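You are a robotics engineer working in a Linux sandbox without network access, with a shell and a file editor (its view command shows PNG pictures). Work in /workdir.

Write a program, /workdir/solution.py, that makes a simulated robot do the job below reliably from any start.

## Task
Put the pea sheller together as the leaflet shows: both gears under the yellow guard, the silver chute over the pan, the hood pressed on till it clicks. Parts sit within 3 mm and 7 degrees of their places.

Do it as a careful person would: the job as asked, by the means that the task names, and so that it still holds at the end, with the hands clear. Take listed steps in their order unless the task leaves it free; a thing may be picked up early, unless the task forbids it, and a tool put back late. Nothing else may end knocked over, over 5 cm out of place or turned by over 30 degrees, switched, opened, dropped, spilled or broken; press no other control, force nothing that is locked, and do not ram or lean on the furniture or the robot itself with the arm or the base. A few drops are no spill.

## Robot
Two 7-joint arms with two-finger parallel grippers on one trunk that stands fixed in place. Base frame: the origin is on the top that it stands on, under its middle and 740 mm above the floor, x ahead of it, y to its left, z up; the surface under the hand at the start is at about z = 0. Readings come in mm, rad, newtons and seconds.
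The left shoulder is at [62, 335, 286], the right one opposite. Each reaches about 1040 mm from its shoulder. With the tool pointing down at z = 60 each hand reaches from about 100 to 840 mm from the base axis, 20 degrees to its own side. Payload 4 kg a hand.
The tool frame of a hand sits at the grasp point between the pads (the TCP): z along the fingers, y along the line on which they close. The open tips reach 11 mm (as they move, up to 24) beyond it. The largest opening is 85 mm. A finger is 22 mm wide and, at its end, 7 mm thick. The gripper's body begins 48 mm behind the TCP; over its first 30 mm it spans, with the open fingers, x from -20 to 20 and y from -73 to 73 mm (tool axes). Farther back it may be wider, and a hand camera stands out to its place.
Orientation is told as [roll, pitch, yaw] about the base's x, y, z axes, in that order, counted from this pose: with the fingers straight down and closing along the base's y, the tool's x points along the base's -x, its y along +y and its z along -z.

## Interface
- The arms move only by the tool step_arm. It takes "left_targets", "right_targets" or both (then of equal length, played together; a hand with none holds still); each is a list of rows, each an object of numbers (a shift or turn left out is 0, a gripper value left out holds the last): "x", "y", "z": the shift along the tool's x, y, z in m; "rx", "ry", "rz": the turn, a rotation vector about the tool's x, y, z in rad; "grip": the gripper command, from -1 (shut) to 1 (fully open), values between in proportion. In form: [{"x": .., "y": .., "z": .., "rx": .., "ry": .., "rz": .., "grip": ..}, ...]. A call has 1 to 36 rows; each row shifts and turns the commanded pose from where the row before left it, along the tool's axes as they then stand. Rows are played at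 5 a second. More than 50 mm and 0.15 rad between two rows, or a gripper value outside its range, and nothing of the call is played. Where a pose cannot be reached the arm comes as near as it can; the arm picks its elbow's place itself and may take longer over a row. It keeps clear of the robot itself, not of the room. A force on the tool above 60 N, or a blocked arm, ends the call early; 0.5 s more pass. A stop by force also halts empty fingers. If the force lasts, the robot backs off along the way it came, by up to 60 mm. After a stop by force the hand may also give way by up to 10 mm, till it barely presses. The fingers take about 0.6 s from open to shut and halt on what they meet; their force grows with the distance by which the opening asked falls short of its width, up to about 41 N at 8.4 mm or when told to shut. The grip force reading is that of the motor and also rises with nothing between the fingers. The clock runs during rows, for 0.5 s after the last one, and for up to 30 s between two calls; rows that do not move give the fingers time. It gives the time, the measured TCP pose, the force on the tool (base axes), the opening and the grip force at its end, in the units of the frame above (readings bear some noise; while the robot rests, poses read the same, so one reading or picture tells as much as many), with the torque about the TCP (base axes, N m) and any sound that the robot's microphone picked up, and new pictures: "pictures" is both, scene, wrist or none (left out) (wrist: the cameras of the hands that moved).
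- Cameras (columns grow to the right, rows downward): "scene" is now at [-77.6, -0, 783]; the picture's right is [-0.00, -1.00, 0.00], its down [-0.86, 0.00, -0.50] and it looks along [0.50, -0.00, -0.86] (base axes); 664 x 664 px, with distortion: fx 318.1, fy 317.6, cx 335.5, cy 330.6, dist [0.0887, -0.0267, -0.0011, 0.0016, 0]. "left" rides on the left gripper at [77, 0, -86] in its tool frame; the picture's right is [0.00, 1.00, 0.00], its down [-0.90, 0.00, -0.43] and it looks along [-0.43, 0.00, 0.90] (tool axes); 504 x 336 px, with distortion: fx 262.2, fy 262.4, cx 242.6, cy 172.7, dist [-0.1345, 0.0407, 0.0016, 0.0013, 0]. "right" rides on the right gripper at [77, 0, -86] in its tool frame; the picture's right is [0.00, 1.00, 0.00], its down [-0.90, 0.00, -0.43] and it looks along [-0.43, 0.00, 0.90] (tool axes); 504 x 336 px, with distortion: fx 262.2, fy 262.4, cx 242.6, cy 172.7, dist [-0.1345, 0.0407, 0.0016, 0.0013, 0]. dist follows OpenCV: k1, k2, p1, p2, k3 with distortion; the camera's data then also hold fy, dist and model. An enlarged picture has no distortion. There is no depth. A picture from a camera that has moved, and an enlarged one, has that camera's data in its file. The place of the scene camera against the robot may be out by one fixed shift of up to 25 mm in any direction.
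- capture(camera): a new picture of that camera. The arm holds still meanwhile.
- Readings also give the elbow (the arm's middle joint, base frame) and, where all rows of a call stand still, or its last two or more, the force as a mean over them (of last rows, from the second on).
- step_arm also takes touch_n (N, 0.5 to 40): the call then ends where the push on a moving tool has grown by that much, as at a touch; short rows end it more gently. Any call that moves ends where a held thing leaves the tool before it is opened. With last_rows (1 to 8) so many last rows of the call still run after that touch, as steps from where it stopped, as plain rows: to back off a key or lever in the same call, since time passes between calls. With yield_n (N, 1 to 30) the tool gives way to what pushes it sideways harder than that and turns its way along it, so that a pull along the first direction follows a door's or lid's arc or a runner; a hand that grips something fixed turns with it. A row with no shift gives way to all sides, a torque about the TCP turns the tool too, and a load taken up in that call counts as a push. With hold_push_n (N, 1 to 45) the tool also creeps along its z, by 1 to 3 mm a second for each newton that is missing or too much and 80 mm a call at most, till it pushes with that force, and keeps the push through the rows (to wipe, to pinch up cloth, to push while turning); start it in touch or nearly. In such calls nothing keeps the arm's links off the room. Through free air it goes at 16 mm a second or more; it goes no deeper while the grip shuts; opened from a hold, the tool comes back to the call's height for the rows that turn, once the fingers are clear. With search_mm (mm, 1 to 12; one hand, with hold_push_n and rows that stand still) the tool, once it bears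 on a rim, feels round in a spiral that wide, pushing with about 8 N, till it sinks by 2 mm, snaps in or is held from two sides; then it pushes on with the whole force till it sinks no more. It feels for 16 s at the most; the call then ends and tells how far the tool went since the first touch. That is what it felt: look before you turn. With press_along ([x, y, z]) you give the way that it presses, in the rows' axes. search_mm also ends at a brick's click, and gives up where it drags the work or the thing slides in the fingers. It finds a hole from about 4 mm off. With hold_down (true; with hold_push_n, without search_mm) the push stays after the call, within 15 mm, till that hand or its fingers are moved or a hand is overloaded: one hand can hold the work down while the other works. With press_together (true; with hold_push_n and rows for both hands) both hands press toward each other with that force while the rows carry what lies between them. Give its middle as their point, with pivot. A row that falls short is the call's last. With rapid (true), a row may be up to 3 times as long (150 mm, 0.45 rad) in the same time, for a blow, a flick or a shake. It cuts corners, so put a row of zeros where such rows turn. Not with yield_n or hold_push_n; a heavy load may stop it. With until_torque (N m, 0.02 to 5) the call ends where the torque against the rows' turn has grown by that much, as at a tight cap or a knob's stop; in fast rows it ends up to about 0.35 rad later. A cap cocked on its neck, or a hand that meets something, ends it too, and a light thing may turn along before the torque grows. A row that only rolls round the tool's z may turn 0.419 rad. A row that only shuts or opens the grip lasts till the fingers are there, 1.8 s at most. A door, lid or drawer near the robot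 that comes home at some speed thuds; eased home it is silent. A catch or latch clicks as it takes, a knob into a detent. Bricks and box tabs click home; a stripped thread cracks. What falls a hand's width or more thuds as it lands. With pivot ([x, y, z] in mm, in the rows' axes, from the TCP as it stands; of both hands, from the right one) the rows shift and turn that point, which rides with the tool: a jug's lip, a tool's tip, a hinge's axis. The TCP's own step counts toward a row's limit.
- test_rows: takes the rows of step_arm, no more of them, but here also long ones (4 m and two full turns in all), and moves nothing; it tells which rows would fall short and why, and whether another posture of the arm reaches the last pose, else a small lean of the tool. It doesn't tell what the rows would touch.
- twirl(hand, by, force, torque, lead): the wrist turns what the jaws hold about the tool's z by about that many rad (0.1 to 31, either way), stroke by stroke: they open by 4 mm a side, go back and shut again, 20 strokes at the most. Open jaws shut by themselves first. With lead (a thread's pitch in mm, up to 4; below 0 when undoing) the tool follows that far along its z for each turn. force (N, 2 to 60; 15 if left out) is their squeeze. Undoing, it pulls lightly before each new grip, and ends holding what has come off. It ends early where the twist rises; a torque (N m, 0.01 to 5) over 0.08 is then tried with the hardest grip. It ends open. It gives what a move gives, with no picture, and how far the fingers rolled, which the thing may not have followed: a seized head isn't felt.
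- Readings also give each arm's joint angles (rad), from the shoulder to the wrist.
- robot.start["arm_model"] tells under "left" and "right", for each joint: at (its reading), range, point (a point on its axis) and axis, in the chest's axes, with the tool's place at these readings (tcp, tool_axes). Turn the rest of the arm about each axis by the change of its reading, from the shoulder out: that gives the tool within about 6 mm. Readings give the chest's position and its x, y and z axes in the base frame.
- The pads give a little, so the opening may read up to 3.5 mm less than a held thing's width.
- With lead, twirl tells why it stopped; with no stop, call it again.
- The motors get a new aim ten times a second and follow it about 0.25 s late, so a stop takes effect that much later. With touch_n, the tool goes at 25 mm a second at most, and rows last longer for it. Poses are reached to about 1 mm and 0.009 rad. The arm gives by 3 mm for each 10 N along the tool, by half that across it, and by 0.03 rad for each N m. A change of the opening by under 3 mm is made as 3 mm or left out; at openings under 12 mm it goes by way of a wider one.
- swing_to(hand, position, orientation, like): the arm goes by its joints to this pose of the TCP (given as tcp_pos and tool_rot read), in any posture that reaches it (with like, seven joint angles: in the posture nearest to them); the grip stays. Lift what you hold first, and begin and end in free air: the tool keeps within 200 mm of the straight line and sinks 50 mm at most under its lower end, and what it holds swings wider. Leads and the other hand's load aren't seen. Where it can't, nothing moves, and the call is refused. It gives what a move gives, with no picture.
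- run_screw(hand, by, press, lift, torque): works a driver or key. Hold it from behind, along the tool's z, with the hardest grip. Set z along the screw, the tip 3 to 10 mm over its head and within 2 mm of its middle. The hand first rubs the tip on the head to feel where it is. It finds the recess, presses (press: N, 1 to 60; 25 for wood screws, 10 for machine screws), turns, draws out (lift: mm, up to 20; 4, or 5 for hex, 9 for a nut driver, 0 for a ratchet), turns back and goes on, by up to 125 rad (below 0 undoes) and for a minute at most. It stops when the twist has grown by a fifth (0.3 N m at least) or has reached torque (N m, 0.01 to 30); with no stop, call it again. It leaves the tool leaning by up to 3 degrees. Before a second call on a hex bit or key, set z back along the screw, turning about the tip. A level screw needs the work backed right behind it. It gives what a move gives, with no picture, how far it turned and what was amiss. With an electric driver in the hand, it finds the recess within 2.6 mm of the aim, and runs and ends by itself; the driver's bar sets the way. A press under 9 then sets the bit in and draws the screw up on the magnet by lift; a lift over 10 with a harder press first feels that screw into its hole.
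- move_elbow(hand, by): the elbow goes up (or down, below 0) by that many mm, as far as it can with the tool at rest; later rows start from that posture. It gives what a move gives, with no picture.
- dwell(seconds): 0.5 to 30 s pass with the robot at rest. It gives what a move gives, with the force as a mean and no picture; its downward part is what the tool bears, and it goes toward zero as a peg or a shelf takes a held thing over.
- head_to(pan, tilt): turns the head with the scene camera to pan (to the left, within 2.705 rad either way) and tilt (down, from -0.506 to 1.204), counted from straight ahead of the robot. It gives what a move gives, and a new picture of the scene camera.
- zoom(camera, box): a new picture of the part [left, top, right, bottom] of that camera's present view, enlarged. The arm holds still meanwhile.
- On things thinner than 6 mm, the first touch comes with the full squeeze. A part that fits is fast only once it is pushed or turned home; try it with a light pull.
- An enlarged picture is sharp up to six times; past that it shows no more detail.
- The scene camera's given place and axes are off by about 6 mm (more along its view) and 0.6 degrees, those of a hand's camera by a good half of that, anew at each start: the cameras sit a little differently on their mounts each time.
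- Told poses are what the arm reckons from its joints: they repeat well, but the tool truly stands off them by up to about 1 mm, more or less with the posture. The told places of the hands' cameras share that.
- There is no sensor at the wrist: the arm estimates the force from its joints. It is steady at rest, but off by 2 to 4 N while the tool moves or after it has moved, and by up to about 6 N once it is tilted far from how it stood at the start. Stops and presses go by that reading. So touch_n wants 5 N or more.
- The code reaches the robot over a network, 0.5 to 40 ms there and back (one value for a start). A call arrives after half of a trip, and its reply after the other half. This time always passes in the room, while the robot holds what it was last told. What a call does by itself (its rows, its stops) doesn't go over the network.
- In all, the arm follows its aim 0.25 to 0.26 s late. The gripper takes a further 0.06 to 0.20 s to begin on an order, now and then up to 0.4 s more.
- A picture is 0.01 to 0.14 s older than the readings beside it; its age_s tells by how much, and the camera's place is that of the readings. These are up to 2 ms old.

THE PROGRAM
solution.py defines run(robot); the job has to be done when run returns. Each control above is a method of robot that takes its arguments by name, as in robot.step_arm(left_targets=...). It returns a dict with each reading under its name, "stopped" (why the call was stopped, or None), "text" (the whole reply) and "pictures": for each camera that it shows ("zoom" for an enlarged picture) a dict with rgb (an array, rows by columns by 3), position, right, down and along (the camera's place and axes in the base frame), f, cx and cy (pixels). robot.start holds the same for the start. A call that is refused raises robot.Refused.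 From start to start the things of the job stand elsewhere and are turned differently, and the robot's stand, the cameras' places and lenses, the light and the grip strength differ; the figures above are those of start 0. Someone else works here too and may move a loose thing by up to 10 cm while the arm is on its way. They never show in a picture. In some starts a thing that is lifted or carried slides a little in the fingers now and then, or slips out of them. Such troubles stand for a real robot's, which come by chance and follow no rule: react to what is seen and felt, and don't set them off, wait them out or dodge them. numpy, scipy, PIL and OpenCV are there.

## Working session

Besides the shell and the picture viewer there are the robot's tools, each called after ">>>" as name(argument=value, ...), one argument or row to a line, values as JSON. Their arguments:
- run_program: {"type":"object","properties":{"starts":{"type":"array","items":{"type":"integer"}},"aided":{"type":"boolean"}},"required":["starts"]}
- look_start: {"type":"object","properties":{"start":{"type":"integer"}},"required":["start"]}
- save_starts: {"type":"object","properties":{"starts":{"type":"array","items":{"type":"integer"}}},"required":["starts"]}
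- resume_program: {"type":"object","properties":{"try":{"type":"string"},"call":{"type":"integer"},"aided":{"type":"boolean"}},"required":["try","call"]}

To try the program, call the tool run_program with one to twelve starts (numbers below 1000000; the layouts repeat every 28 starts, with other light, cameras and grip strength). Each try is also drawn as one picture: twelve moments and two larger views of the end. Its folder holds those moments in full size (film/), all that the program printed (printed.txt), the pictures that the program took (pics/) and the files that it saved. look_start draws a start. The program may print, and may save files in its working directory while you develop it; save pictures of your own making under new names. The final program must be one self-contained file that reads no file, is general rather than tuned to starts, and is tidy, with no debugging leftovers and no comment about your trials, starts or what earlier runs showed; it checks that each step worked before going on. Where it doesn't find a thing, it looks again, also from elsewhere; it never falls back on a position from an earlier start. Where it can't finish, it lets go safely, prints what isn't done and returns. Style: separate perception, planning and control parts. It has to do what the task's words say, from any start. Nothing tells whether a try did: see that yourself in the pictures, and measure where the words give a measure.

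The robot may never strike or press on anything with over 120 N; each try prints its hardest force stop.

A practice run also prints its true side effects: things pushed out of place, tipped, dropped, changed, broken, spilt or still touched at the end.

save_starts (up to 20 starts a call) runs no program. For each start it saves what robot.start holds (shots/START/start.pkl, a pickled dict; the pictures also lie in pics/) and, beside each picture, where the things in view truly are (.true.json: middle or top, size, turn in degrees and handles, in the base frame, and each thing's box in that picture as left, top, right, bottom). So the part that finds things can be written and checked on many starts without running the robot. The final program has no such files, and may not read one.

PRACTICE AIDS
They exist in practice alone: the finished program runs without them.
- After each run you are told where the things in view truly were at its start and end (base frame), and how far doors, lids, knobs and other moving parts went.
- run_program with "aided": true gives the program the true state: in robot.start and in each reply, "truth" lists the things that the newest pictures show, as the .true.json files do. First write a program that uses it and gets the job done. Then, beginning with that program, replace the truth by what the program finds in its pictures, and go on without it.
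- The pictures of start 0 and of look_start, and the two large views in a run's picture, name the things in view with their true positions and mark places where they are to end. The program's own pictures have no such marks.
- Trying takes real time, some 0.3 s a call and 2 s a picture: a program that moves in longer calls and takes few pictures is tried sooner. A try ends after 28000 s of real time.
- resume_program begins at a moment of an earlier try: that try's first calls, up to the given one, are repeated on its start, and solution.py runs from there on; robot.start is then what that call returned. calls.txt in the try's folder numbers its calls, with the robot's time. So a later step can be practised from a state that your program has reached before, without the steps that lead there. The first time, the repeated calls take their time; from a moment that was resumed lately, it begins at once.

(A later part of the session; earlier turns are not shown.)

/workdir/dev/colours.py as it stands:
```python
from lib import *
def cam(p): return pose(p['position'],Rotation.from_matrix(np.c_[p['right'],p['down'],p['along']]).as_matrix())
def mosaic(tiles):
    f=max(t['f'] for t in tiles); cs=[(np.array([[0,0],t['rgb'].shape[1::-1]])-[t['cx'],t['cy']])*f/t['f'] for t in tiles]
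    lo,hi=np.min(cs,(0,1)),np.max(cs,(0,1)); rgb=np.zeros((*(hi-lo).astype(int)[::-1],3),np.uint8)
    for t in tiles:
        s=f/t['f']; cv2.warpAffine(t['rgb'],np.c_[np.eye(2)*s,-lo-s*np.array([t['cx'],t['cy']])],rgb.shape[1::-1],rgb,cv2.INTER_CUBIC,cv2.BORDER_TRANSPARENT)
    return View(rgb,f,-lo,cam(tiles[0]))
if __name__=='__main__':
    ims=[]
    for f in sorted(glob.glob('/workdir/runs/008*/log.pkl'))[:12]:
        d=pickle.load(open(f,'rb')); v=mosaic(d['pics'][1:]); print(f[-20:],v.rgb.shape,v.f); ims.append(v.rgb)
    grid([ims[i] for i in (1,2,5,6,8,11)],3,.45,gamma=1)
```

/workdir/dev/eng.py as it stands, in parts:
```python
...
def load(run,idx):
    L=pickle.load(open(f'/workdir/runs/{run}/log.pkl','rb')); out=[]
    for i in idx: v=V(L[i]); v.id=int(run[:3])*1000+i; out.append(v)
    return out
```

```bash
cd /workdir && cat src/50_control.py src/60_job.py
```

```text
# =============================================================================================
# Control: the arms and the cameras
# =============================================================================================

def tool_pose(position, angles):
    return pose(position, Rotation.from_euler('xyz', angles).as_matrix() @ TOOL_DOWN)


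def camera_pose(picture):
    axes = np.c_[picture['right'], picture['down'], picture['along']]
    return pose(picture['position'], Rotation.from_matrix(axes).as_matrix())


class Arm:
    """One arm: what was last read of it, and what it holds."""

    def __init__(self, name, start):
        self.name = name
        self.chain = Chain(start['arm_model'][name], pose(start['chest position'], np.transpose(start['chest axes'])))
        self.home = pose((330, .94 * self.chain.shoulder[1], 430), TOOL_DOWN)
        self.load = None
        self.read(start)
        self.mount = inverse(self.tool) @ camera_pose(start['pictures'][name])

    def read(self, reply):
        self.tool = tool_pose(reply[f'{self.name}_tcp_pos'], reply[f'{self.name}_tool_rot'])
        self.joints = np.array(reply[f'{self.name}_joint angles'], float)
        self.width = float(np.clip(reply[f'{self.name}_gripper_width'], 0, 85))
        self.force = np.array(reply[f'{self.name}_force'], float)
        self._bodies = None

    def bodies(self):
        self._bodies = self._bodies or self.chain.bodies(self.joints, self.width, 8)
        return self._bodies

    def hand(self):
        return Body(draw_hand(round(self.load.width if self.load else self.width)), self.tool, .8)

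    def held(self):
        return Body(self.load.kind.shape, self.tool @ self.load.grip, 1)


class Rig:
    """The robot's controls, in poses instead of rows."""

    def __init__(self, robot):
        self.robot = robot
        self.arms = [Arm(name, robot.start) for name in HANDS]
        self.heard = ''

    def call(self, control, **arguments):
        reply = getattr(self.robot, control)(**arguments)
        for arm in self.arms:
            if f'{arm.name}_tcp_pos' in reply:
                arm.read(reply)
        self.heard += str(reply.get('sound') or '')
        return reply

    @staticmethod
    def rows(start, poses):
        steps = [inverse(a) @ b for a, b in zip([start] + poses, poses)]
        return [dict(zip(('x', 'y', 'z', 'rx', 'ry', 'rz'), map(float, np.r_[step[:3, 3] / 1000, rotvec_of(step)])))
                for step in steps]

    def reaches(self, arm, waypoints):
        """Whether the robot says that the arm can follow a path."""
        try:
            reply = self.robot.test_rows(**{f'{arm.name}_targets': self.rows(arm.tool, waypoints[:36])})
        except self.robot.Refused:
            return False
        return 'fall short' not in reply['text']

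    def play(self, arm, poses, **options):
        """Go through the poses, one a row; whether that ended unhindered."""
        rows = self.rows(arm.tool, poses)
        for first in range(0, len(rows), 36):
            reply = self.call('step_arm', **{f'{arm.name}_targets': rows[first:first + 36]}, **options)
            if reply['stopped']:
                return False
        return True

    def travel(self, arm, waypoints, stride=48):
        """Go along straight lines through free air, halting at corners; whether the hand got there."""
        poses, ends = [], [arm.tool] + waypoints
        for index, (start, goal) in enumerate(zip(ends, waypoints)):
            if gap_between(start, goal) > .02 or angle_between(start, goal) > .001:
                poses += between(start, goal, stride)
                onward = ends[min(index + 2, len(waypoints))] - goal
                if gap_between(start, goal) > 8 and unit((goal - start)[:3, 3]) @ unit(onward[:3, 3]) < .8:
                    poses.append(goal)
        return (self.play(arm, poses or waypoints[-1:])
                and gap_between(arm.tool, waypoints[-1]) < 6 and angle_between(arm.tool, waypoints[-1]) < .05)

    def feel(self, arm, goal, stride, touch):
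        """Go slowly to a pose, and stop if the push on the tool grows by 'touch' newtons."""
        return self.play(arm, between(arm.tool, goal, stride), touch_n=touch)

    def set_jaws(self, arm, width):
        self.call('step_arm', **{f'{arm.name}_targets': [{'grip': float(np.clip(width / 42.5 - 1, -1, 1))}]})

    def press(self, arm, newtons, seconds):
        """Push along the tool with that force."""
        self.call('step_arm', **{f'{arm.name}_targets': [{'z': 0.0}] * round(5 * seconds)}, hold_push_n=newtons)


class Cameras:
    """Takes enlarged pictures, with each camera's pose corrected by what has been learnt of its error."""

    def __init__(self, rig, bench):
        self.rig, self.bench = rig, bench
        self.lenses = rig.robot.start['pictures']
        self.errors = {name: np.eye(4) for name in self.lenses}

    def frame_of(self, name, camera, points):
        """The box in a camera's plain picture that holds these points."""
        lens = self.lenses[name]
        local = apply(inverse(camera @ self.errors[name]), points)
        flat = np.clip(local[:, :2] / np.maximum(local[:, 2:], 1), -1.1, 1.1)
        squared = np.sum(flat ** 2, axis=1, keepdims=True)
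        first, second = lens.get('dist', (0, 0))[:2]
        pixels = flat * (1 + first * squared + second * squared ** 2) * lens['f'] + (lens['cx'], lens['cy'])
        size = np.array(lens['rgb'].shape[1::-1])
        lo, hi = np.clip(pixels.min(0), 0, size), np.clip(pixels.max(0), 0, size)
        extent = size * np.clip(np.max((hi - lo) / size), .22, 1)
        corner = np.clip((lo + hi - extent) / 2, 0, size - extent)
        return corner, extent

    def take(self, name, corner, extent, hiders):
        size = np.tile(self.lenses[name]['rgb'].shape[1::-1], 2)
        frame = np.clip(np.r_[corner, corner + extent], 0, size)
        picture = self.rig.call('zoom', camera=name, box=[int(side) for side in frame])['pictures']['zoom']
        return View(picture['rgb'], picture['f'], (picture['cx'], picture['cy']),
                    camera_pose(picture) @ self.errors[name], hiders)

    def tiled(self, name, corner, extent, hiders):
        return stitched([self.take(name, corner + extent / 2 * np.array(tile) - 4, extent / 2 + 8, hiders)
                         for tile in itertools.product((0, 1), repeat=2)])

    def robot_bodies(self, but=None):
        return [Body(HEAD_POST, np.eye(4), 4)] + [body for arm in self.rig.arms if arm is not but for body in arm.bodies()]

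    def overview(self):
        """The whole table, as the scene camera sees it."""
        corners = np.array([(x, y, 0) for x in (-40, 1090) for y in (-560, 520)])
        return self.tiled('scene', *self.frame_of('scene', camera_pose(self.lenses['scene']), corners), self.robot_bodies())

    def all_round(self, arm):
        """All that a hand's camera sees."""
        size = np.array(self.lenses[arm.name]['rgb'].shape[1::-1])
        return self.tiled(arm.name, np.zeros(2), size, self.robot_bodies(arm) + arm.bodies()[:1] + [arm.hand()])

    def close_up(self, arm, points, margin, but=None):
        """The space round these points, as a hand's camera sees it."""
        around = (np.asarray(points)[:, None] + margin * np.vstack([np.eye(3), -np.eye(3)])).reshape(-1, 3)
        hiders = [arm.hand(), Body(HEAD_POST, np.eye(4), 2), arm.bodies()[0], *self.bench.bodies(but)]
        return self.take(arm.name, *self.frame_of(arm.name, arm.tool @ arm.mount, around), hiders)


# =============================================================================================
# The job
# =============================================================================================

class Setback(Exception):
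    """Something went wrong that another attempt may mend."""


class Stuck(Exception):
    """The job can't go on."""


class Job:
    def __init__(self, robot):
        self.rig = Rig(robot)
        self.arms = self.rig.arms
        self.bench = Bench([arm.chain.shoulder for arm in self.arms])
        self.cameras = Cameras(self.rig, self.bench)
        self.planner = Planner(self.arms, self.bench, self.rig.reaches)
        self.rejected = []

    # ---- moving about ----

    def follow(self, arm, path, stride=48):
        arrived = self.rig.travel(arm, path, stride)
        self.check_load(arm)
        if not arrived:
            raise Setback(f'the {arm.name} hand fell short of where it was sent')

    def go(self, arm, goal):
        path = self.planner.route(arm, goal)
        if path is None:
            raise Setback(f'the {arm.name} hand has no clear way')
        self.follow(arm, path)

    def check_load(self, arm):
        if arm.load and arm.width < arm.load.width - 4.2:
            name, arm.load = arm.load.kind.name, None
            raise Setback(f'the {name} slipped out of the fingers')

    def park(self, arm):
        if gap_between(arm.tool, arm.home) > 10:
            self.go(arm, arm.home)

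    def clear_way_for(self, arm):
        for other in self.arms:
            if other is not arm:
                self.park(other)

    # ---- finding things ----

    def in_reach(self, points):
        reach = np.min([np.linalg.norm(points[:, :2] - arm.chain.shoulder[:2], axis=1) for arm in self.arms], axis=0)
        return (reach < 1080) & (points[:, 0] > -80)

    def overview(self):
        for arm in self.arms:
            self.park(arm)
        return self.cameras.overview()

    def find_frame(self):
        view = self.overview()
        found = discover(view, FRAME, 1, self.in_reach, FRAME.downs)
        if not found:
            raise Stuck('the frame is not in sight')
        self.bench.frame = Body(FRAME.shape, planar(*found[0][:2, 3], yaw_of(found[0])))
        self.bench.ground.append(found[0][:2, 3])
        self.find_leaflet(view)

    def find_leaflet(self, view):
        self.bench.loose = [thing for thing in self.bench.loose if thing.kind is not LEAFLET]
        at = discover_leaflet(view, self.in_reach)
        if at is not None:
            self.bench.loose.append(Thing(LEAFLET.shape, planar(*at[:2, 3], yaw_of(at)), 6, LEAFLET))

    def calibrate(self, arm, first):
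        """Look at the frame from all sides, to learn where it is and how the hand's camera sits on its mount."""
        frame, views = self.bench.frame, []
        for bearing in ((0, 0), (-1.2, .3), (-2.4, -.2), (-3.4, .1)):
            lookout = next(self.planner.lookouts(arm, apply(frame.pose, 75 * Z), 290, [bearing]))
            path = self.planner.route(arm, lookout)
            if path is None:
                continue
            self.follow(arm, path)
            views.append(self.cameras.close_up(arm, [apply(frame.pose, 70 * Z)], 135, but=frame))
            if first and len(views) == 1:
                seen = locate_near(views[0], FRAME, frame.pose, 50)
                if seen.score < SURE:
                    raise Setback("the hand's camera doesn't find the frame")
                frame.pose = planar(*seen.pose[:2, 3], yaw_of(seen.pose))
        spread = (6, 6, .3, .002, .002, .03) if first else (.5, .5, .3, .002, .002, .003)
        at, error, score = calibrate(views, frame.pose, spread) if len(views) > 1 else (None, None, 0)
        if score < SURE:
            raise Setback(f"the {arm.name} hand's camera could not be checked against the frame")
        self.cameras.errors[arm.name] = self.cameras.errors[arm.name] @ error
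        if first:
            frame.pose = at
        self.park(arm)

    def correct_overview(self, view):
        """Correct the scene camera's pose by where it shows the frame."""
        frame = self.bench.frame.pose
        view.hiders += self.bench.seated
        seen = locate_near(view, FRAME, frame, 50)
        if seen.score > SURE - .15:
            error = inverse(view.camera) @ frame @ inverse(seen.pose) @ view.camera
            self.cameras.errors['scene'] = self.cameras.errors['scene'] @ error
            view.camera = view.camera @ error
        view.hiders.append(Body(FRAME.shape, frame, 2))

    def take_stock(self, view, kinds):
        """Check the known things against a view, and look in it for those that are missing."""
        view.hiders += [thing for thing in self.bench.loose if thing.kind is LEAFLET]
        for kind in kinds:
            for thing in [thing for thing in self.bench.loose if thing.kind is kind]:
                seen = refine(view, kind.shape, thing.pose, lying_spread(kind), 3)
                if seen.shown > .6 and seen.score < SURE - .08:
                    self.bench.loose.remove(thing)
                else:
                    view.hiders.append(Body(kind.shape, thing.pose, 4))
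            self.look_for(view, kind, [down for down in kind.downs if kind.readiness(down) > .99])

    def look_for(self, view, kind, downs, floor=0.0):
        def allowed(points):
            fresh = [np.linalg.norm(points[:, :2] - spot[:2], axis=1) > 25 for other, spot in self.rejected if other is kind]
            return np.all(fresh + [self.in_reach(points), self.bench.on_board(points) == (floor > 0)], axis=0)
        if self.bench.missing(kind) > 0:
            for at in discover(view, kind, self.bench.missing(kind), allowed, downs, floor):
                self.bench.add(kind, at)

    def survey(self):
        view = self.overview()
        self.correct_overview(view)
        self.find_leaflet(view)
        self.take_stock(view, (REST, *PARTS))
        return view

    def known(self, kind):
        return [thing for thing in self.bench.loose if thing.kind is kind]

    def search(self, kind):
        """Find a part in any attitude: from above, then with the hands' cameras, hidden places first."""
        view = self.survey()
        grid = np.stack(np.meshgrid(np.arange(0, 1060, 30.), np.arange(-600, 500, 30.), 20.), axis=-1).reshape(-1, 3)
        grid = grid[self.in_reach(grid) & (depth_within(ConvexHull(self.bench.ground), grid) > -110)]
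        grid = grid[[min(body.clearance(point[None]) for body in view.hiders) > 0 for point in grid]]
        need = np.where(view.shows(grid), .1, 1)
        for _ in range(10):
            for floor in (0, BOARD_TOP):
                if not self.known(kind):
                    self.look_for(view, kind, kind.downs, floor)
            if self.known(kind):
                return
            arm, path, seen = self.best_lookout(grid, need)
            self.follow(arm, path)
            need[seen] *= .15
            view = self.cameras.all_round(arm)
            view.hiders += [self.bench.frame, *self.bench.seated]
            self.take_stock(view, (REST, *PARTS))
        raise Stuck(f'no {kind.name} is to be found')

    def best_lookout(self, grid, need):
        options, bodies = [], self.bench.bodies() + [Body(HEAD_POST, np.eye(4))] + [arm.bodies()[0] for arm in self.arms]
        for arm, target in itertools.product(self.arms, thinned(grid[need > .5 * need.max()], 12)):
            for tool in self.planner.lookouts(arm, target, 330, [(0, 0), (-1.6, 0), (-3.1, 0), (-3.1, .6)]):
                local = apply(inverse(tool @ arm.mount), grid)
                seen = np.all(np.abs(local[:, :2]) < local[:, 2:] * (.75, .45), axis=1) & (local[:, 2] < 520)
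                if self.planner.strain(arm, tool) < np.inf and seen.any():
                    seen[seen] = in_sight(grid[seen], apply(tool, arm.mount[:3, 3]), bodies)
                    options.append((need[seen].sum(), arm, tool, seen))
        for _, arm, tool, seen in sorted(options, key=lambda option: -option[0]):
            self.clear_way_for(arm)
            path = self.planner.route(arm, tool)
            if path:
                return arm, path, seen
        raise Stuck('there is nowhere left to look from')

    # ---- handling parts ----

    def look_closely(self, arm, thing):
        view = self.cameras.close_up(arm, apply(thing.pose, thing.shape.verts), 24, but=thing)
        seen = locate_near(view, thing.kind, thing.pose, 20)
        if seen.score < SURE + .08:
            floor = BOARD_TOP * self.bench.on_board(thing.centre)
            other = locate_lying(view, thing.kind, thing.centre, 24, thing.kind.downs, floor)
            seen = max(seen, other, key=lambda sighting: sighting.score)
        if seen.score < SURE:
            self.bench.loose.remove(thing)
            raise Setback(f'the {thing.kind.name} is not where it was seen')
        thing.pose = seen.pose

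    def approach(self, step):
        """Bring a hand before a part and find it exactly; how to go on from there."""
        things = self.known(step.kind)
        for _ in range(4):
            transfer = self.planner.transfer(step, things)
            if transfer is None:
                raise Setback(f'there is no way to take the {step.kind.name}')
            arm, things = transfer.arm, [transfer.thing]
            self.clear_way_for(arm)
            if abs(arm.width - transfer.opening) > 3:
                self.rig.set_jaws(arm, transfer.opening)
            self.follow(arm, transfer.path)
            self.look_closely(arm, transfer.thing)
            transfer = self.planner.transfer(step, things)
            if transfer and transfer.arm is arm and len(transfer.path) == 1:
                return transfer
        raise Setback(f'the {step.kind.name} could not be come at')

    def pick(self, transfer):
        arm, thing, grasp = transfer.arm, transfer.thing, transfer.grasp
        tool, width = thing.pose @ grasp.closing, grasp.pinch.width
        if abs(arm.width - transfer.opening) > 3:
            self.rig.set_jaws(arm, transfer.opening)
        self.follow(arm, [backed(tool, LOOK_BACK - 15), backed(tool, 32)], 30)
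        if not self.rig.feel(arm, tool, 5, 8):
            self.rig.travel(arm, [backed(tool, LOOK_BACK)], 15)
            raise Setback(f'the fingers touched something at the {thing.kind.name}')
        self.rig.set_jaws(arm, width - thing.kind.squeeze)
        if not width - 4 < arm.width < width + 2.5:
            self.rig.set_jaws(arm, transfer.opening)
            self.rig.travel(arm, [backed(tool, LOOK_BACK)], 15)
            raise Setback(f'the fingers did not close on the {thing.kind.name}')
        self.bench.loose.remove(thing)
        arm.load = Load(thing.kind, inverse(grasp.held), width)
        self.follow(arm, [shifted(arm.tool, 25 * Z)], 10)

    def check_grip(self, arm, also=()):
        """See how the part sits in the fingers; the view in which that was seen."""
        load = arm.load
        view = self.cameras.close_up(arm, np.vstack([apply(arm.held().pose, load.kind.shape.verts), *also]), 14)
        seen = locate_held(view, load.kind, arm.tool, load.grip)
        if seen.score < SURE - .1:
            raise Setback(f'the {load.kind.name} is not seen in the fingers')
        load.grip = inverse(arm.tool) @ seen.pose
        view.hiders.append(arm.held())
        return view

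    def release(self, arm, spare, rise):
        """Open by that much and go straight up; the thing that was let go."""
        thing = thing_at(arm.load.kind, arm.held().pose)
        self.rig.set_jaws(arm, arm.load.width + spare)
        arm.load = None
        self.rig.travel(arm, [shifted(arm.tool, 15 * Z), shifted(arm.tool, rise * Z)], 20)
        return thing

    def lay_down(self, arm, spot):
        self.go(arm, shifted(spot @ inverse(arm.load.grip), 25 * Z))
        try:
            self.check_grip(arm)
        except Setback:
            pass
        tool = spot @ inverse(arm.load.grip)
        if angle_between(tool, arm.tool) < .5 and self.planner.hand_clearance(tool, arm.load.width, []) > 1:
            self.follow(arm, [shifted(tool, 15 * Z)], 20)
        lowest = min(apply(arm.held().pose, arm.load.kind.shape.verts)[:, 2])
        self.rig.feel(arm, shifted(arm.tool, -Z * (lowest + 1)), 3, 7)
        self.check_load(arm)
        thing = self.release(arm, 20, 60)
        self.bench.add(thing.kind, spot)

    def put_back(self, arm):
        """Lay down what the hand holds, wherever there is room."""
        load = arm.load
        down, at = load.kind.down_of(arm.held().pose)
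        load.grip = inverse(arm.tool) @ at
        for spot in itertools.islice(self.planner.spots(arm, load, down, arm.tool), 0, 60, 3):
            if self.planner.route(arm, shifted(spot @ inverse(load.grip), 25 * Z)):
                return self.lay_down(arm, spot)
        raise Stuck(f'there is no room to lay the {load.kind.name} down')

    def line_up(self, arm, step):
        """Hold the part over its seat, seeing both in one picture; the tool's pose when the part is seated."""
        hover = Z * (step.mouth + HOVER - step.seat[2])
        for _ in range(4):
            seat = apply(self.bench.frame.pose, step.seat)
            view = self.check_grip(arm, [seat + 45 * way for way in (X, -X, Y, -Y)])
            view.hiders.remove(self.bench.frame)
            seen = refine(view, FRAME.shape, self.bench.frame.pose, (.7, .7, .4, .002, .002, .003), 1.6)
            frame = seen.pose if seen.score > SURE - .15 else self.bench.frame.pose
            held = inverse(arm.load.grip)
            target = min(self.planner.seat_poses(step, frame), key=lambda at: angle_between(at @ held, arm.tool))
            if step.kind in (CRANK, PLAIN):
                roll = rotvec_of((target @ held)[:3, :3] @ arm.tool[:3, :3].T) @ target[:3, 0]
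                target = target @ pose(rotation=turn(-X * roll))
            tool = target @ held
            if not self.planner.can_seat(arm, step, target, held, arm.load.width):
                raise Setback(f'the {step.kind.name} sits badly in the fingers')
            if gap_between(shifted(tool, hover), arm.tool) < 5 and angle_between(tool, arm.tool) < .07:
                return tool
            self.go(arm, shifted(tool, hover))
        raise Setback(f"the {step.kind.name} won't keep still in the fingers")

    def insert(self, arm, step, target):
        depth = step.mouth - step.seat[2]
        self.go(arm, shifted(target @ inverse(arm.load.grip), Z * (depth + HOVER)))
        for offset in ((0, 0), (0, 0), (1.2, 0), (-1.2, 0), (0, 1.2), (0, -1.2)):
            tool = shifted(self.line_up(arm, step), self.bench.frame.pose[:3, :2] @ offset)
            for _ in range(3):
                self.follow(arm, [shifted(tool, Z * (depth + 4))], 8)
                if np.linalg.norm((arm.tool - tool)[:2, 3]) < .35:
                    break
            self.rig.feel(arm, shifted(tool, Z * (step.drop or -1)), 3.5, 12)
            self.check_load(arm)
            short = arm.tool[2, 3] - tool[2, 3] - step.drop
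            if short < (9 if step.kind is HOOD else 2):
                self.bench.seated.append(self.release(arm, 8, max(depth + 35, 60)))
                return
            self.follow(arm, [shifted(arm.tool, Z * (depth + HOVER - short - step.drop))], 10)
        raise Setback(f"the {step.kind.name} doesn't go down into its seat")

    def press_down(self, arm, point, newtons):
        """Press on a point of the assembly with the shut fingertips."""
        self.rig.set_jaws(arm, 0)
        tools = [pose(point + Z * tip_reach(0), self.bench.frame.pose[:3, :3] @ turn(Z * yaw) @ TOOL_DOWN)
                 for yaw in (np.pi / 2, -np.pi / 2)]
        tool = min(tools, key=lambda at: abs(spin_between(arm.tool, at)))
        self.go(arm, shifted(tool, 25 * Z))
        self.rig.feel(arm, shifted(tool, -Z), 3, 6)
        self.rig.press(arm, newtons, 3)
        self.follow(arm, [shifted(tool, 45 * Z)], 15)
        self.rig.set_jaws(arm, 50)

    def offset_from_seat(self, arm, step):
        """How far the part that was just set is from its seat, by a picture; None if it isn't seen there."""
        thing = self.bench.seated[-1]
        thing.pose = min(self.planner.seat_poses(step, self.bench.frame.pose), key=lambda at: angle_between(at, thing.pose))
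        if step.kind is CRANK:
            thing.pose = self.bench.frame.pose @ pose(step.seat)
        view = self.cameras.close_up(arm, apply(thing.pose, thing.shape.verts), 16, but=thing)
        seen = locate_seated(view, step.kind, thing.pose)
        return apply(seen.pose, thing.shape.middle) - apply(thing.pose, thing.shape.middle) if seen.score > .3 else None

    def secure(self, arm, step):
        if step.kind is HOOD:
            self.rig.heard = ''
            for newtons in (25, 45):
                if 'click' not in self.rig.heard:
                    self.press_down(arm, apply(self.bench.frame.pose, np.add(step.seat, (0, 0, 30.7))), newtons)
        offset = self.offset_from_seat(arm, step)
        print(f'{step.kind.name}: set', None if offset is None else offset.round(1))

    def fit(self, step):
        """Do one of the leaflet's steps."""
        for _ in range(10):
            try:
                if not self.known(step.kind):
                    self.search(step.kind)
                transfer = self.approach(step)
                self.pick(transfer)
                if transfer.final:
                    self.insert(transfer.arm, step, transfer.target)
                    return self.secure(transfer.arm, step)
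                self.lay_down(transfer.arm, transfer.target)
            except Setback as setback:
                print(f'Setback: {setback}.')
                self.recover()
        raise Stuck(f'the {step.kind.name} could not be set')

    def recover(self):
        for arm in self.arms:
            if arm.load:
                self.put_back(arm)
        self.survey()

    def prepare(self):
        self.find_frame()
        for arm in self.arms:
            self.calibrate(arm, arm is self.arms[0])
        self.survey()


def run(robot):
    job = Job(robot)
    try:
        job.prepare()
        for step in STEPS:
            job.fit(step)
    except (Stuck, Setback) as trouble:
        print(f'Not finished: {trouble}.')
    for arm in job.arms:
        job.park(arm)
```

```bash
cd /workdir && cat dev/lib.py dev/colours2.py dev/base.py dev/exp8.py; ls runs; cat runs/008_start29/calls.txt | head -30; cat runs/008_start29/printed.txt | head -30
```

```text
import sys,glob,pickle,json,time; sys.path.insert(0,'/workdir/dev')
import os
src=''.join(open(f).read() for f in sorted(glob.glob('/workdir/src/*.py')))
open('/tmp/all_src.py','w').write(src)
exec(compile(src,'/tmp/all_src.py','exec'))
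from show import grid
np.set_printoptions(precision=2,suppress=True,linewidth=200)
from lib import *
from colours import mosaic
from numpy.lib.stride_tricks import sliding_window_view as swv
KN={k.name:k for k in PARTS+(REST,LEAFLET)}; KN['roller hood']=HOOD
def truth_pose(t):
    k=KN[t['name']]; T=planar(*t['centre'][:2],np.radians(t['yaw']))
    if k is CRANK: return T@pose((-16,-25,12.5),turn(X*np.radians(87)))
    if k is PLAIN: return T@pose((8.5,0,t['centre'][2]))
    return T
if __name__=='__main__':
  rows={}; errs=[]
  for f in sorted(glob.glob('/workdir/runs/008*/log.pkl')):
    d=pickle.load(open(f,'rb')); v=mosaic(d['pics'][1:])
    g=np.array([[x,y,0.] for x in range(150,700,15) for y in range(-250,250,15)]); uv=v.pixels(g).astype(int); tab=np.median(v.rgb[uv[:,1],uv[:,0]],0)
    rows.setdefault('table',[]).append(tab); E=[]
    for t in d['truth']:
        k=KN[t['name']]; T=truth_pose(t); sh=k.shape; c=apply(T,sh.centre); gr=max(.8,sh.radius/50); r=int(30/gr)
        cv=v.crop(c,sh.radius*1.15+36+4*gr,gr); eye=apply(inverse(T),v.eye); idx,b=sh.edges_seen(eye,400)
        uv=cv.pixels(apply(T,sh.points[idx])); tg=cv.pixels(apply(T,sh.points[idx]+sh.tangents[idx]))-uv
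        o=np.round(np.arctan2(tg[:,0],-tg[:,1])/np.pi*8).astype(int)%8; W=swv(cv.strokes,(2*r+1,)*2,(1,2)); u=np.clip(np.round(uv).astype(int)-r,0,W.shape[1]-1)
        sc=W[o,u[:,1],u[:,0]].mean(0); j,i=np.unravel_index(sc.argmax(),sc.shape); s=np.array([i-r,j-r])
        p=np.round(cv.pixels(apply(T,sh.skin_seen(eye,300)))+s).astype(int); col=cv.rgb[p[:,1],p[:,0]].astype(float)
        rows.setdefault(k.name,[]).append((col,tab,sc.max())); E.append(cv.point_at(cv.pixels(c)+s,c)-c)
    print(f[-20:-8],tab,np.median(E,0),np.std(E,0))
  pickle.dump(rows,open('colours.pkl','wb'))
  for n,R in rows.items():
    if n=='table': continue
    f=lambda c:np.c_[np.log((c[:,0]+4)/(c[:,1]+4)),np.log((c[:,2]+4)/(c[:,1]+4)),np.log(c.mean(1)+4)]
    a=np.vstack([f(c) for c,t,s in R]); b=np.vstack([f(c)-f(t[None]) for c,t,s in R])
    print(f'{n:15s} edge',np.percentile([s for c,t,s in R],[0,50,100]),'abs',*[np.percentile(a[:,i],[5,50,95]) for i in range(2)],'rel',*[np.percentile(b[:,i],[5,50,95]) for i in range(3)])
import numpy as np, cv2, pickle, time, os
from scipy.spatial.transform import Rotation as Rot
R0=np.diag([-1.,1.,-1.])
def rpy2R(r): return Rot.from_euler('xyz',r).as_matrix()@R0
def R2rpy(R): return Rot.from_matrix(R@R0.T).as_euler('xyz')
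def Rz(a): return Rot.from_euler('z',a).as_matrix()
def Ry(a): return Rot.from_euler('y',a).as_matrix()
def Rx(a): return Rot.from_euler('x',a).as_matrix()
class X:
    def __init__(s,robot):
        s.r=robot; s.last=robot.start; s.n=0; s.log=[]
    def pose(s,h): return np.array(s.last[h+'_tcp_pos'],float), rpy2R(s.last[h+'_tool_rot'])
    def rows(s,p,R,p1,R1,step=45,rstep=.14):
        n=int(max(1,np.ceil(np.linalg.norm(p1-p)/step),np.ceil(Rot.from_matrix(R.T@R1).magnitude()/rstep)))
        rv=Rot.from_matrix(R.T@R1).as_rotvec()/n; out=[]
        for i in range(n):
            d=R.T@(p1-p)/n/1000
            out.append(dict(x=d[0],y=d[1],z=d[2],rx=rv[0],ry=rv[1],rz=rv[2]))
            R=R@Rot.from_rotvec(rv).as_matrix()
        return [{k:float(v) for k,v in r.items()} for r in out]
    def move(s,h,p1,R1=None,step=45,**kw):
        p,R=s.pose(h)
        if R1 is None: R1=R
        rows=s.rows(p,R,np.array(p1,float),R1,step)
        for i in range(0,len(rows),36):
            s.last=s.r.step_arm(**{h+'_targets':rows[i:i+36]},**kw)
        p,R=s.pose(h)
        print('move',h,np.round(p1,1),'->',p,'rot err',round(Rot.from_matrix(R.T@R1).magnitude(),3),s.last['stopped'],np.round(s.last[h+'_joint angles'],2))
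        return s.last
    def grip(s,h,w):
        s.last=s.r.step_arm(**{h+'_targets':[dict(grip=float(np.clip(w/42.5-1,-1,1)))]}); return s.last
    def save(s,name,res):
        pickle.dump(res,open(name+'.pkl','wb'))
CP=np.array([77.,0,-86]); CR=np.array([[0,1,0],[-.903,0,-.4296],[-.4296,0,.903]]).T
def proj(pic,P):
    R=np.array([pic['right'],pic['down'],pic['along']]); q=(np.atleast_2d(P)-pic['position'])@R.T
    x,y=q[:,0]/q[:,2],q[:,1]/q[:,2]
    if 'dist' in pic:
        k1,k2,p1,p2,k3=pic['dist']; r2=x*x+y*y; g=1+k1*r2+k2*r2*r2
        x,y=x*g+2*p1*x*y+p2*(r2+2*x*x),y*g+p1*(r2+2*y*y)+2*p2*x*y
    return np.c_[pic['f']*x+pic['cx'],pic.get('fy',pic['f'])*y+pic['cy']]
def view_pose(T,az,el,dist,roll=0):
    # camera stands at azimuth az (deg), elevation el from the target; fingers below the picture
    az,el=np.radians([az,el]); d=-np.array([np.cos(el)*np.cos(az),np.cos(el)*np.sin(az),np.sin(el)])
    right=np.array([-np.sin(az),np.cos(az),0]); down=np.cross(d,right)
    Rc=np.c_[right,down,d]@Rz(np.radians(roll))
    R=Rc@CR.T; R=Rot.from_matrix(R).as_matrix(); C=np.array(T)-d*dist
    return C-R@CP,R
def swing(x,h,p,R,**kw):
    try:
        x.last=x.r.swing_to(hand=h,position=[float(v) for v in p],orientation=[float(v) for v in R2rpy(R)],**kw); return True
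    except x.r.Refused as e:
        print('refused',np.round(p),str(e)[:150]); return False
def campic(x,h):
    p,R=x.pose(h); pic=dict(x.r.start['pictures'][h]) if h in x.r.start['pictures'] else dict(f=262.2,cx=243,cy=172); Rc=R@CR
    pic.update(position=p+R@CP,right=Rc[:,0],down=Rc[:,1],along=Rc[:,2]); return pic
def zoom_at(x,h,T,half,tag=None):
    pic=campic(x,h); uv=proj(pic,np.array(T,float))[0]; r=half*pic['f']/np.linalg.norm(pic['position']-T); r=max(r,28)
    b=[uv[0]-1.5*r,uv[1]-r,uv[0]+1.5*r,uv[1]+r]; b=[int(np.clip(v,0,m)) for v,m in zip(b,[504,336,504,336])]
    res=x.r.zoom(camera=h,box=b); z=res['pictures']['zoom']; z['tool']=x.pose(h); z['tag']=tag; z['hand']=h; z['T']=np.array(T,float); x.log.append(z); return z
def run(robot):
    import builtins; pr=builtins.print; builtins.print=lambda *a,**k:None
    x=X(robot); S=int(os.getcwd().split('start')[-1]); out={}
    x.move('left',[330,300,430],R0); x.move('right',[330,-430,430],R0)
    e0=x.pose('right')[0]-[330,-430,430]; x.last=robot.step_arm(right_targets=[dict(x=0.)]*3); e1=x.pose('right')[0]-[330,-430,430]
    res=robot.capture(camera='scene'); pic=res['pictures']['scene']; pics=[pic]; truth={}
    u=proj(pic,np.array([[a,b,0.] for a in(-40,1090) for b in(-600,440)])); lo=u.min(0); c=(u.min(0)+u.max(0))/2; r=int((u.max(0)-u.min(0)).max()/2)
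    for a in(-1,0):
        for b in(-1,0):
            z=robot.zoom(camera='scene',box=[int(v) for v in np.clip([c[0]+a*r-3,c[1]+b*r-3,c[0]+a*r+r+3,c[1]+b*r+r+3],0,664)]); pics.append(z['pictures']['zoom'])
            for t in z['truth']+res['truth']+robot.start['truth']: truth[(t['name'],tuple(t['centre']))]=t
    out.update(pics=pics,truth=list(truth.values()),start=robot.start,parked=x.last)
    pickle.dump(out,open('log.pkl','wb'))
    if S==49:
        pr('errors',e0.round(1),e1.round(1))
        for T,az,el,d,half in [((0,0,150),-25,15,420,260),((0,0,450),-25,0,420,260),((0,0,100),-55,25,330,170),((0,0,500),-55,-10,400,260)]:
            p,R=view_pose(T,az,el,d); p=p+[0,0,0]
            if swing(x,'right',p,R): zoom_at(x,'right',T,half,'post')
            else: pr('no view',T,az)
        swing(x,'right',[330,-330,300],R0,like=[0,.3,0,1.5,0,1.3,1.8])
        pr('ready',np.round(x.last['right_joint angles'],2))
        for T,az,el,d,half in [((0,0,100),-40,50,420,200),((0,0,100),-5,45,450,200),((620,280,130),-75,50,520,330),((620,280,130),-130,45,520,330)]:
            p,R=view_pose(T,az,el,d)
            if swing(x,'right',p,R): zoom_at(x,'right',T,half,'post2')
            else: pr('no view',T,az)
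        swing(x,'right',[260,-200,260],R0,like=[0,.3,0,1.5,0,1.3,1.8]); p,R=x.pose('right'); probes=[]
        for yaw in(0,-90,-180):
            for tx,ty in[(140,0),(120,0),(100,0),(80,0),(100,-53),(77,-53),(50,-70),(30,-100),(0,-100),(0,-130)]:
                R1=Rz(np.radians(yaw))@R0; a=np.array([tx+100,ty-40,200.]); b=np.array([tx,ty,120.]); c=np.array([tx,ty,30.])
                t=robot.test_rows(right_targets=x.rows(p,R,a,R1,200,.6)+x.rows(a,R1,b,R1,200)+x.rows(b,R1,c,R1,200))
                probes.append((yaw,tx,ty,t['text']))
        out.update(log=x.log,probes=probes,probe_keys={k:v for k,v in t.items() if k!='pictures'})
        pickle.dump(out,open('log.pkl','wb'))
003_start7
004_start7
005_start7
006_start7
007_start0
007_start1
007_start14
007_start20
008_start29
008_start32
008_start35
008_start37
008_start40
008_start44
008_start48
008_start49
008_start51
008_start52
008_start58
008_start66
1 1.8 s step_arm
2 3.5 s step_arm
3 4.6 s step_arm
4 4.6 s capture
5 4.6 s zoom
6 4.6 s zoom
7 4.7 s zoom
8 4.7 s zoom
```

View /workdir/start0/pics/000_scene.png

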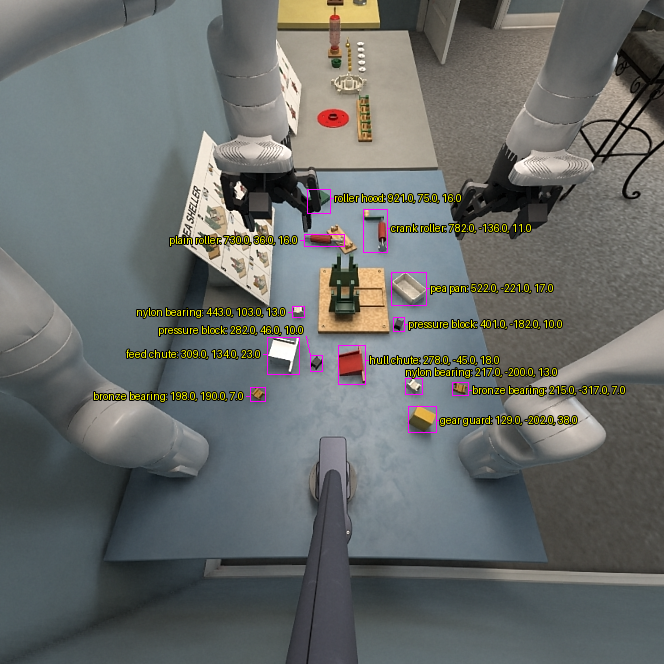

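```bash
cd /workdir && ls shots/0 shots/0/pics && cat shots/0/pics/*scene*.true.json | head -c 1500; echo; cat dev/list_hard.py dev/t_survey.py dev/colours.py dev/both.sh; python - <<'E'
import pickle
d=pickle.load(open('runs/008_start49/log.pkl','rb'))
print(d['parked'].keys()); print(d['parked']['text']); print(d['probe_keys'])
for p in d['probes'][:12]: print(p)
E
```

```text
shots/0:
pics
start.pkl

shots/0/pics:
000_left.json
000_left.png
000_left.true.json
000_right.json
000_right.png
000_right.true.json
000_scene.json
000_scene.png
000_scene.true.json
{"time_s": 0.0, "things": [{"name": "pea pan", "centre": [522.0, -221.0, 17.0], "size": [57.0, 87.0, 34.0], "yaw": 130.0, "tilt": 0, "foot_top_z": [0.0, 34.0], "box": [391, 272, 426, 305]}, {"name": "bronze bearing", "centre": [198.0, 190.0, 7.0], "size": [19.0, 29.0, 14.0], "yaw": -35.0, "tilt": 0, "foot_top_z": [0.0, 14.0], "box": [250, 387, 265, 401]}, {"name": "bronze bearing", "centre": [215.0, -317.0, 7.0], "size": [19.0, 29.0, 14.0], "yaw": 159.0, "tilt": 0, "foot_top_z": [0.0, 14.0], "box": [452, 382, 468, 395]}, {"name": "nylon bearing", "centre": [217.0, -200.0, 13.0], "size": [19.0, 29.0, 27.0], "yaw": 136.0, "tilt": 0, "foot_top_z": [0.0, 27.0], "box": [405, 378, 422, 394]}, {"name": "nylon bearing", "centre": [443.0, 103.0, 13.0], "size": [19.0, 29.0, 27.0], "yaw": -175.0, "tilt": 0, "foot_top_z": [0.0, 27.0], "box": [292, 306, 304, 317]}, {"name": "pressure block", "centre": [282.0, 46.0, 10.0], "size": [19.0, 29.0, 20.0], "yaw": -125.0, "tilt": 0, "foot_top_z": [0.0, 20.0], "box": [310, 355, 322, 371]}, {"name": "pressure block", "centre": [401.0, -182.0, 10.0], "size": [19.0, 29.0, 20.0], "yaw": 64.0, "tilt": 0, "foot_top_z": [0.0, 20.0], "box": [393, 317, 404, 331]}, {"name": "crank roller", "centre":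 [782.0, -136.0, 11.0], "size": [184.0, 25.0, 75.0], "yaw": -2.0, "tilt": 87, "foot_top_z": [-4.0, 26.0], "box": [363, 209, 387, 252]}, {"name": "plain roller", "centre": [730.0, 36.0, 16.0], "size": [135.0, 25.0, 25.0], "yaw": 77.0, "tilt": 6, "foot_top_z": [-3.
import json,pickle,numpy as np
for s in range(28):
    st=pickle.load(open(f'shots/{s}/start.pkl','rb')); th=json.load(open(f'shots/{s}/pics/000_scene.true.json'))['things']
    sh=[np.array(st['arm_model'][h]['point'][1])+st['chest position'] for h in('left','right')]
    out=[]
    for t in th:
        c=np.array(t['centre'][:2]); d=[np.linalg.norm(c-x[:2]) for x in sh]
        if min(d)>700:
            mis=[(np.degrees(np.arctan2(*(c-x[:2])[::-1]))-t['yaw']+90)%180-90 for x in sh]
            out.append(f"{t['name'].split()[0] if t['name']!='roller hood' else 'hood'} L{d[0]:.0f}/{mis[0]:.0f} R{d[1]:.0f}/{mis[1]:.0f}")
        if np.linalg.norm(c)<150 or min(d)<150: out.append(f"[near {t['name'].split()[0]} {c[0]:.0f},{c[1]:.0f}]")
    print(s,len(th),'; '.join(out))
print(st['arm_model']['left']['range'],st['head pan, tilt'])
from lib import *
from colours import mosaic
from colours2 import truth_pose,KN
import lib
def draw(v,items,s=1):
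    im=cv2.resize((255*(v.rgb/255.)**.75).astype(np.uint8),None,fx=s,fy=s,interpolation=cv2.INTER_CUBIC)
    for sh,T,lab in items:
        p,_=sh.edges_seen(apply(inverse(T),v.eye),600); uv=(v.pixels(apply(T,p))+.5)*s-.5
        for u in uv:
            if np.abs(u).max()<9000: cv2.circle(im,(int(u[0]*16),int(u[1]*16)),10,(255,0,255),-1,cv2.LINE_AA,4)
        if lab and len(uv): cv2.putText(im,lab,tuple(np.clip(uv.max(0),0,5000).astype(int).tolist()),0,.5,(255,255,0),1)
    return im
ERR={'29':(-7.3,15.5),'32':(-9.4,2),'35':(16.3,21.3),'37':(-19.6,23.7),'40':(-7.5,-2.5),'44':(-5.8,2),'48':(-21.4,18.7),'49':(19.6,1.6),'51':(-2.4,-12.2),'52':(-5.7,-3),'58':(-7,-11),'66':(4,1.9)}
if __name__=='__main__':
  files=sorted(glob.glob('/workdir/runs/008*/log.pkl')); sel=eval(sys.argv[1]); ims=[]
  for f in [files[i] for i in sel]:
    t0=time.time(); d=pickle.load(open(f,'rb')); v=mosaic(d['pics'][1:]); st=d['start']; chest=pose(st['chest position'],np.array(st['chest axes']).T)
    ch={h:Chain(st['arm_model'][h],chest) for h in HANDS}
    v.hiders=[Body(HEAD_POST,np.eye(4),5)]+[b for h in HANDS for b in ch[h].bodies(np.array(d['parked'][h+'_joint angles']),85,10)]
    allowed=lambda p:(np.min([np.linalg.norm(p[:,:2]-c.shoulder[:2],axis=1) for c in ch.values()],0)<1060)&(p[:,0]>-80)
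    log=[]; o=lib.locate_lying
    def spy(*a):
        r=o(*a); log.append(r); return r
    lib.locate_lying=spy; out=[]; items=[]
    for k in (FRAME,LEAFLET,REST)+PARTS:
        log.clear(); fs=discover(v,k,k.count,allowed,k.downs[:2] if k is CRANK else k.downs[:1]); tr=[truth_pose(t) for t in d['truth'] if KN[t['name']] is k]
        if k is FRAME and fs:
            e=np.array(ERR[f[-10:-8]]+(0,)); p=fs[0][:3,3]; e=e+(v.eye-p)*p[2]/(v.eye[2]-p[2])*[1,1,0]*-1*-1+[0,0,p[2]]
            v.camera=shifted(v.camera,-e); v.hiders[-1].pose=shifted(fs[0],-e)
        s=sorted([r.score for r in log])[::-1]; e=[]
        for T in fs:
            items.append((k.shape,T,''))
            if tr:
                B=min(tr,key=lambda B:gap_between(B,T)); a=min(angle_between(B@w,T) for w in k.twins)
                if gap_between(B,T)>15 or a>.15: e.append(f'WRONG {gap_between(B,T):.0f} {a:.2f}')
        out.append(f"{k.name[:5]} {' '.join('%.0f'%(100*x) for x in s[:k.count])}|{100*s[k.count] if len(s)>k.count else 0:.0f}"+(' MISS' if len(fs)<k.count else '')+''.join(e))
    lib.locate_lying=o
    print(f[-10:-8],'%.0fs'%(time.time()-t0),', '.join(out)); ims.append(draw(v,items))
  grid(ims[:2],2,.7,gamma=1)
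from lib import *
def cam(p): return pose(p['position'],Rotation.from_matrix(np.c_[p['right'],p['down'],p['along']]).as_matrix())
def mosaic(tiles):
    f=max(t['f'] for t in tiles); cs=[(np.array([[0,0],t['rgb'].shape[1::-1]])-[t['cx'],t['cy']])*f/t['f'] for t in tiles]
    lo,hi=np.min(cs,(0,1)),np.max(cs,(0,1)); rgb=np.zeros((*(hi-lo).astype(int)[::-1],3),np.uint8)
    for t in tiles:
        s=f/t['f']; cv2.warpAffine(t['rgb'],np.c_[np.eye(2)*s,-lo-s*np.array([t['cx'],t['cy']])],rgb.shape[1::-1],rgb,cv2.INTER_CUBIC,cv2.BORDER_TRANSPARENT)
    return View(rgb,f,-lo,cam(tiles[0]))
if __name__=='__main__':
    ims=[]
    for f in sorted(glob.glob('/workdir/runs/008*/log.pkl'))[:12]:
        d=pickle.load(open(f,'rb')); v=mosaic(d['pics'][1:]); print(f[-20:],v.rgb.shape,v.f); ims.append(v.rgb)
    grid([ims[i] for i in (1,2,5,6,8,11)],3,.45,gamma=1)
(OMP_NUM_THREADS=1 OPENBLAS_NUM_THREADS=1 python t_survey.py "range(0,6)" > /tmp/a.txt 2>&1 &  OMP_NUM_THREADS=1 OPENBLAS_NUM_THREADS=1 python t_survey.py "range(6,12)" > /tmp/b.txt 2>&1; wait); cat /tmp/a.txt /tmp/b.txt
dict_keys(['stopped', 'text', 't', 'left_tcp_pos', 'left_tool_rot', 'left_force', 'left_mean force', 'left_ft_torque', 'left_gripper_width', 'left_grip_force', 'left_joint angles', 'left_elbow', 'right_tcp_pos', 'right_tool_rot', 'right_force', 'right_mean force', 'right_ft_torque', 'right_gripper_width', 'right_grip_force', 'right_joint angles', 'right_elbow', "right joints allow a turn about the tool's z of", 'chest position', 'chest axes', 'head pan, tilt', 'truth', 'pictures'])
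t: 4.5
left_tcp_pos: [329.9, 299.8, 430.2]
left_tool_rot: [0.0, 0.0, 0.002]
left_force: [0.1, -1.2, -0.4]
left_mean force: [0.12, -1.16, -0.35]
left_ft_torque: [0.12, -0.12, -0.01]
left_gripper_width: 85.2
left_grip_force: 0.0
left_joint angles: [-0.052, -0.094, -0.138, 1.552, -0.012, 1.684, 3.054]
left_elbow: [19.0, 333.0, 705.0]
right_tcp_pos: [330.0, -429.8, 430.5]
right_tool_rot: [0.0, 0.0, 0.0]
right_force: [-1.1, -1.5, -0.6]
right_mean force: [-1.2, -1.46, -0.58]
right_ft_torque: [0.23, -0.28, -0.1]
right_gripper_width: 85.2
right_grip_force: 0.1
right_joint angles: [-1.562, 0.527, -1.991, 1.497, 0.497, 1.841, 2.8]
right_elbow: [46.8, -536.0, 653.1]
right joints allow a turn about the tool's z of: [6.283, -0.524]
chest position: [0.1, 0.2, 286.0]
chest axes: [[1.0, 0.0, 0.0], [0.0, 1.0, 0.0], [0.0, 0.0, 1.0]]
head pan, tilt: [-0.005, 1.012]
{'stopped': None, 'text': 'right hand would fall short: row 8 (row 8: joint 4 at its end (1 is at the shoulder); short by 53.0 mm and 0.0 rad; no clear posture reaches the last pose from here; it does with the tool turned by [0.0, -0.262, 0.0] rad about the base axes)', 'right hand would fall short': 'row 8 (row 8: joint 4 at its end (1 is at the shoulder); short by 53.0 mm and 0.0 rad; no clear posture reaches the last pose from here; it does with the tool turned by [0.0, -0.262, 0.0] rad about the base axes)', 'truth': [{'name': 'pea pan', 'centre': [794.0, 137.0, 17.0], 'size': [57.0, 87.0, 34.0], 'yaw': 92.0, 'tilt': 0, 'foot_top_z': [0.0, 34.0]}, {'name': 'bronze bearing', 'centre': [315.0, -99.0, 7.0], 'size': [19.0, 29.0, 14.0], 'yaw': -116.0, 'tilt': 0, 'foot_top_z': [0.0, 14.0]}, {'name': 'bronze bearing', 'centre': [554.0, -262.0, 7.0], 'size': [19.0, 29.0, 14.0], 'yaw': 69.0, 'tilt': 0, 'foot_top_z': [0.0, 14.0]}, {'name':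 'nylon bearing', 'centre': [495.0, -239.0, 13.0], 'size': [19.0, 29.0, 27.0], 'yaw': -46.0, 'tilt': 0, 'foot_top_z': [0.0, 27.0]}, {'name': 'nylon bearing', 'centre': [453.0, 82.0, 13.0], 'size': [19.0, 29.0, 27.0], 'yaw': 177.0, 'tilt': 0, 'foot_top_z': [0.0, 27.0]}, {'name': 'pressure block', 'centre': [436.0, 187.0, 10.0], 'size': [19.0, 29.0, 20.0], 'yaw': 166.0, 'tilt': 0, 'foot_top_z': [0.0, 20.0]}, {'name': 'pressure block', 'centre': [77.0, -53.0, 10.0], 'size': [19.0, 29.0, 20.0], 'yaw': 158.0, 'tilt': 0, 'foot_top_z': [0.0, 20.0]}, {'name': 'crank roller', 'centre': [765.0, -188.0, 11.0], 'size': [184.0, 25.0, 75.0], 'yaw': 8.0, 'tilt': 87, 'foot_top_z': [-4.0, 26.0]}, {'name': 'plain roller', 'centre': [579.0, 76.0, 13.0], 'size': [135.0, 25.0, 25.0], 'yaw': 151.0, 'tilt': 37, 'foot_top_z': [-5.0, 31.0]}, {'name': 'feed chute', 'centre': [171.0, -171.0, 23.0], 'size': [103.0, 63.0, 46.0], 'yaw': 125.0, 'tilt': 0, 'foot_top_z': [0.0, 46.0]}, {'name': 'hull chute', 'centre': [338.0, -202.0, 18.0], 'size': [103.0, 63.0, 36.0], 'yaw': 167.0, 'tilt': 0, 'foot_top_z': [0.0, 36.0]}, {'name': 'gear guard', 'centre': [291.0, 15.0, 38.0], 'size': [24.0, 42.0, 75.0], 'yaw': 78.0, 'tilt': 0, 'foot_top_z': [0.0, 75.0]}, {'name': 'roller hood', 'centre': [973.0, 58.0, 16.0], 'size': [117.0, 53.0, 31.0], 'yaw': -56.0, 'tilt': 0, 'foot_top_z': [0.0, 31.0]}]}
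(0, 140, 0, 'every row is in reach')
(0, 120, 0, 'every row is in reach')
(0, 100, 0, "right hand would fall short: row 3 (row 3: the arm would meet the robot's body; short by 37.0 mm and 0.0 rad; no clear posture reaches the last pose from here; it does with the tool turned by [-0.192, 0.192, 0.0] rad about the base axes)")
(0, 80, 0, "right hand would fall short: row 2, 3 (row 2: the arm would meet the robot's body; short by 8.0 mm and 0.0 rad; no clear posture reaches the last pose from here; it does with the tool turned by [0.0, 0.262, 0.0] rad about the base axes)")
(0, 100, -53, 'every row is in reach')
(0, 77, -53, 'every row is in reach')
(0, 50, -70, "right hand would fall short: row 3 (row 3: the arm would meet the robot's body; short by 31.0 mm and 0.0 rad; no clear posture reaches the last pose from here)")
(0, 30, -100, "right hand would fall short: row 3 (row 3: the arm would meet the robot's body; short by 25.0 mm and 0.0 rad; no clear posture reaches the last pose from here)")
(0, 0, -100, "right hand would fall short: row 3 (row 3: the arm would meet the robot's body; short by 30.0 mm and 0.0 rad; no clear posture reaches the last pose from here)")
(0, 0, -130, 'right hand would fall short: row 3 (row 3: joint 4 at its end (1 is at the shoulder); short by 62.0 mm and 0.0 rad; no clear posture reaches the last pose from here; it does with the tool turned by [-0.192, 0.192, 0.0] rad about the base axes)')
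(-90, 140, 0, 'every row is in reach')
(-90, 120, 0, 'every row is in reach')
```

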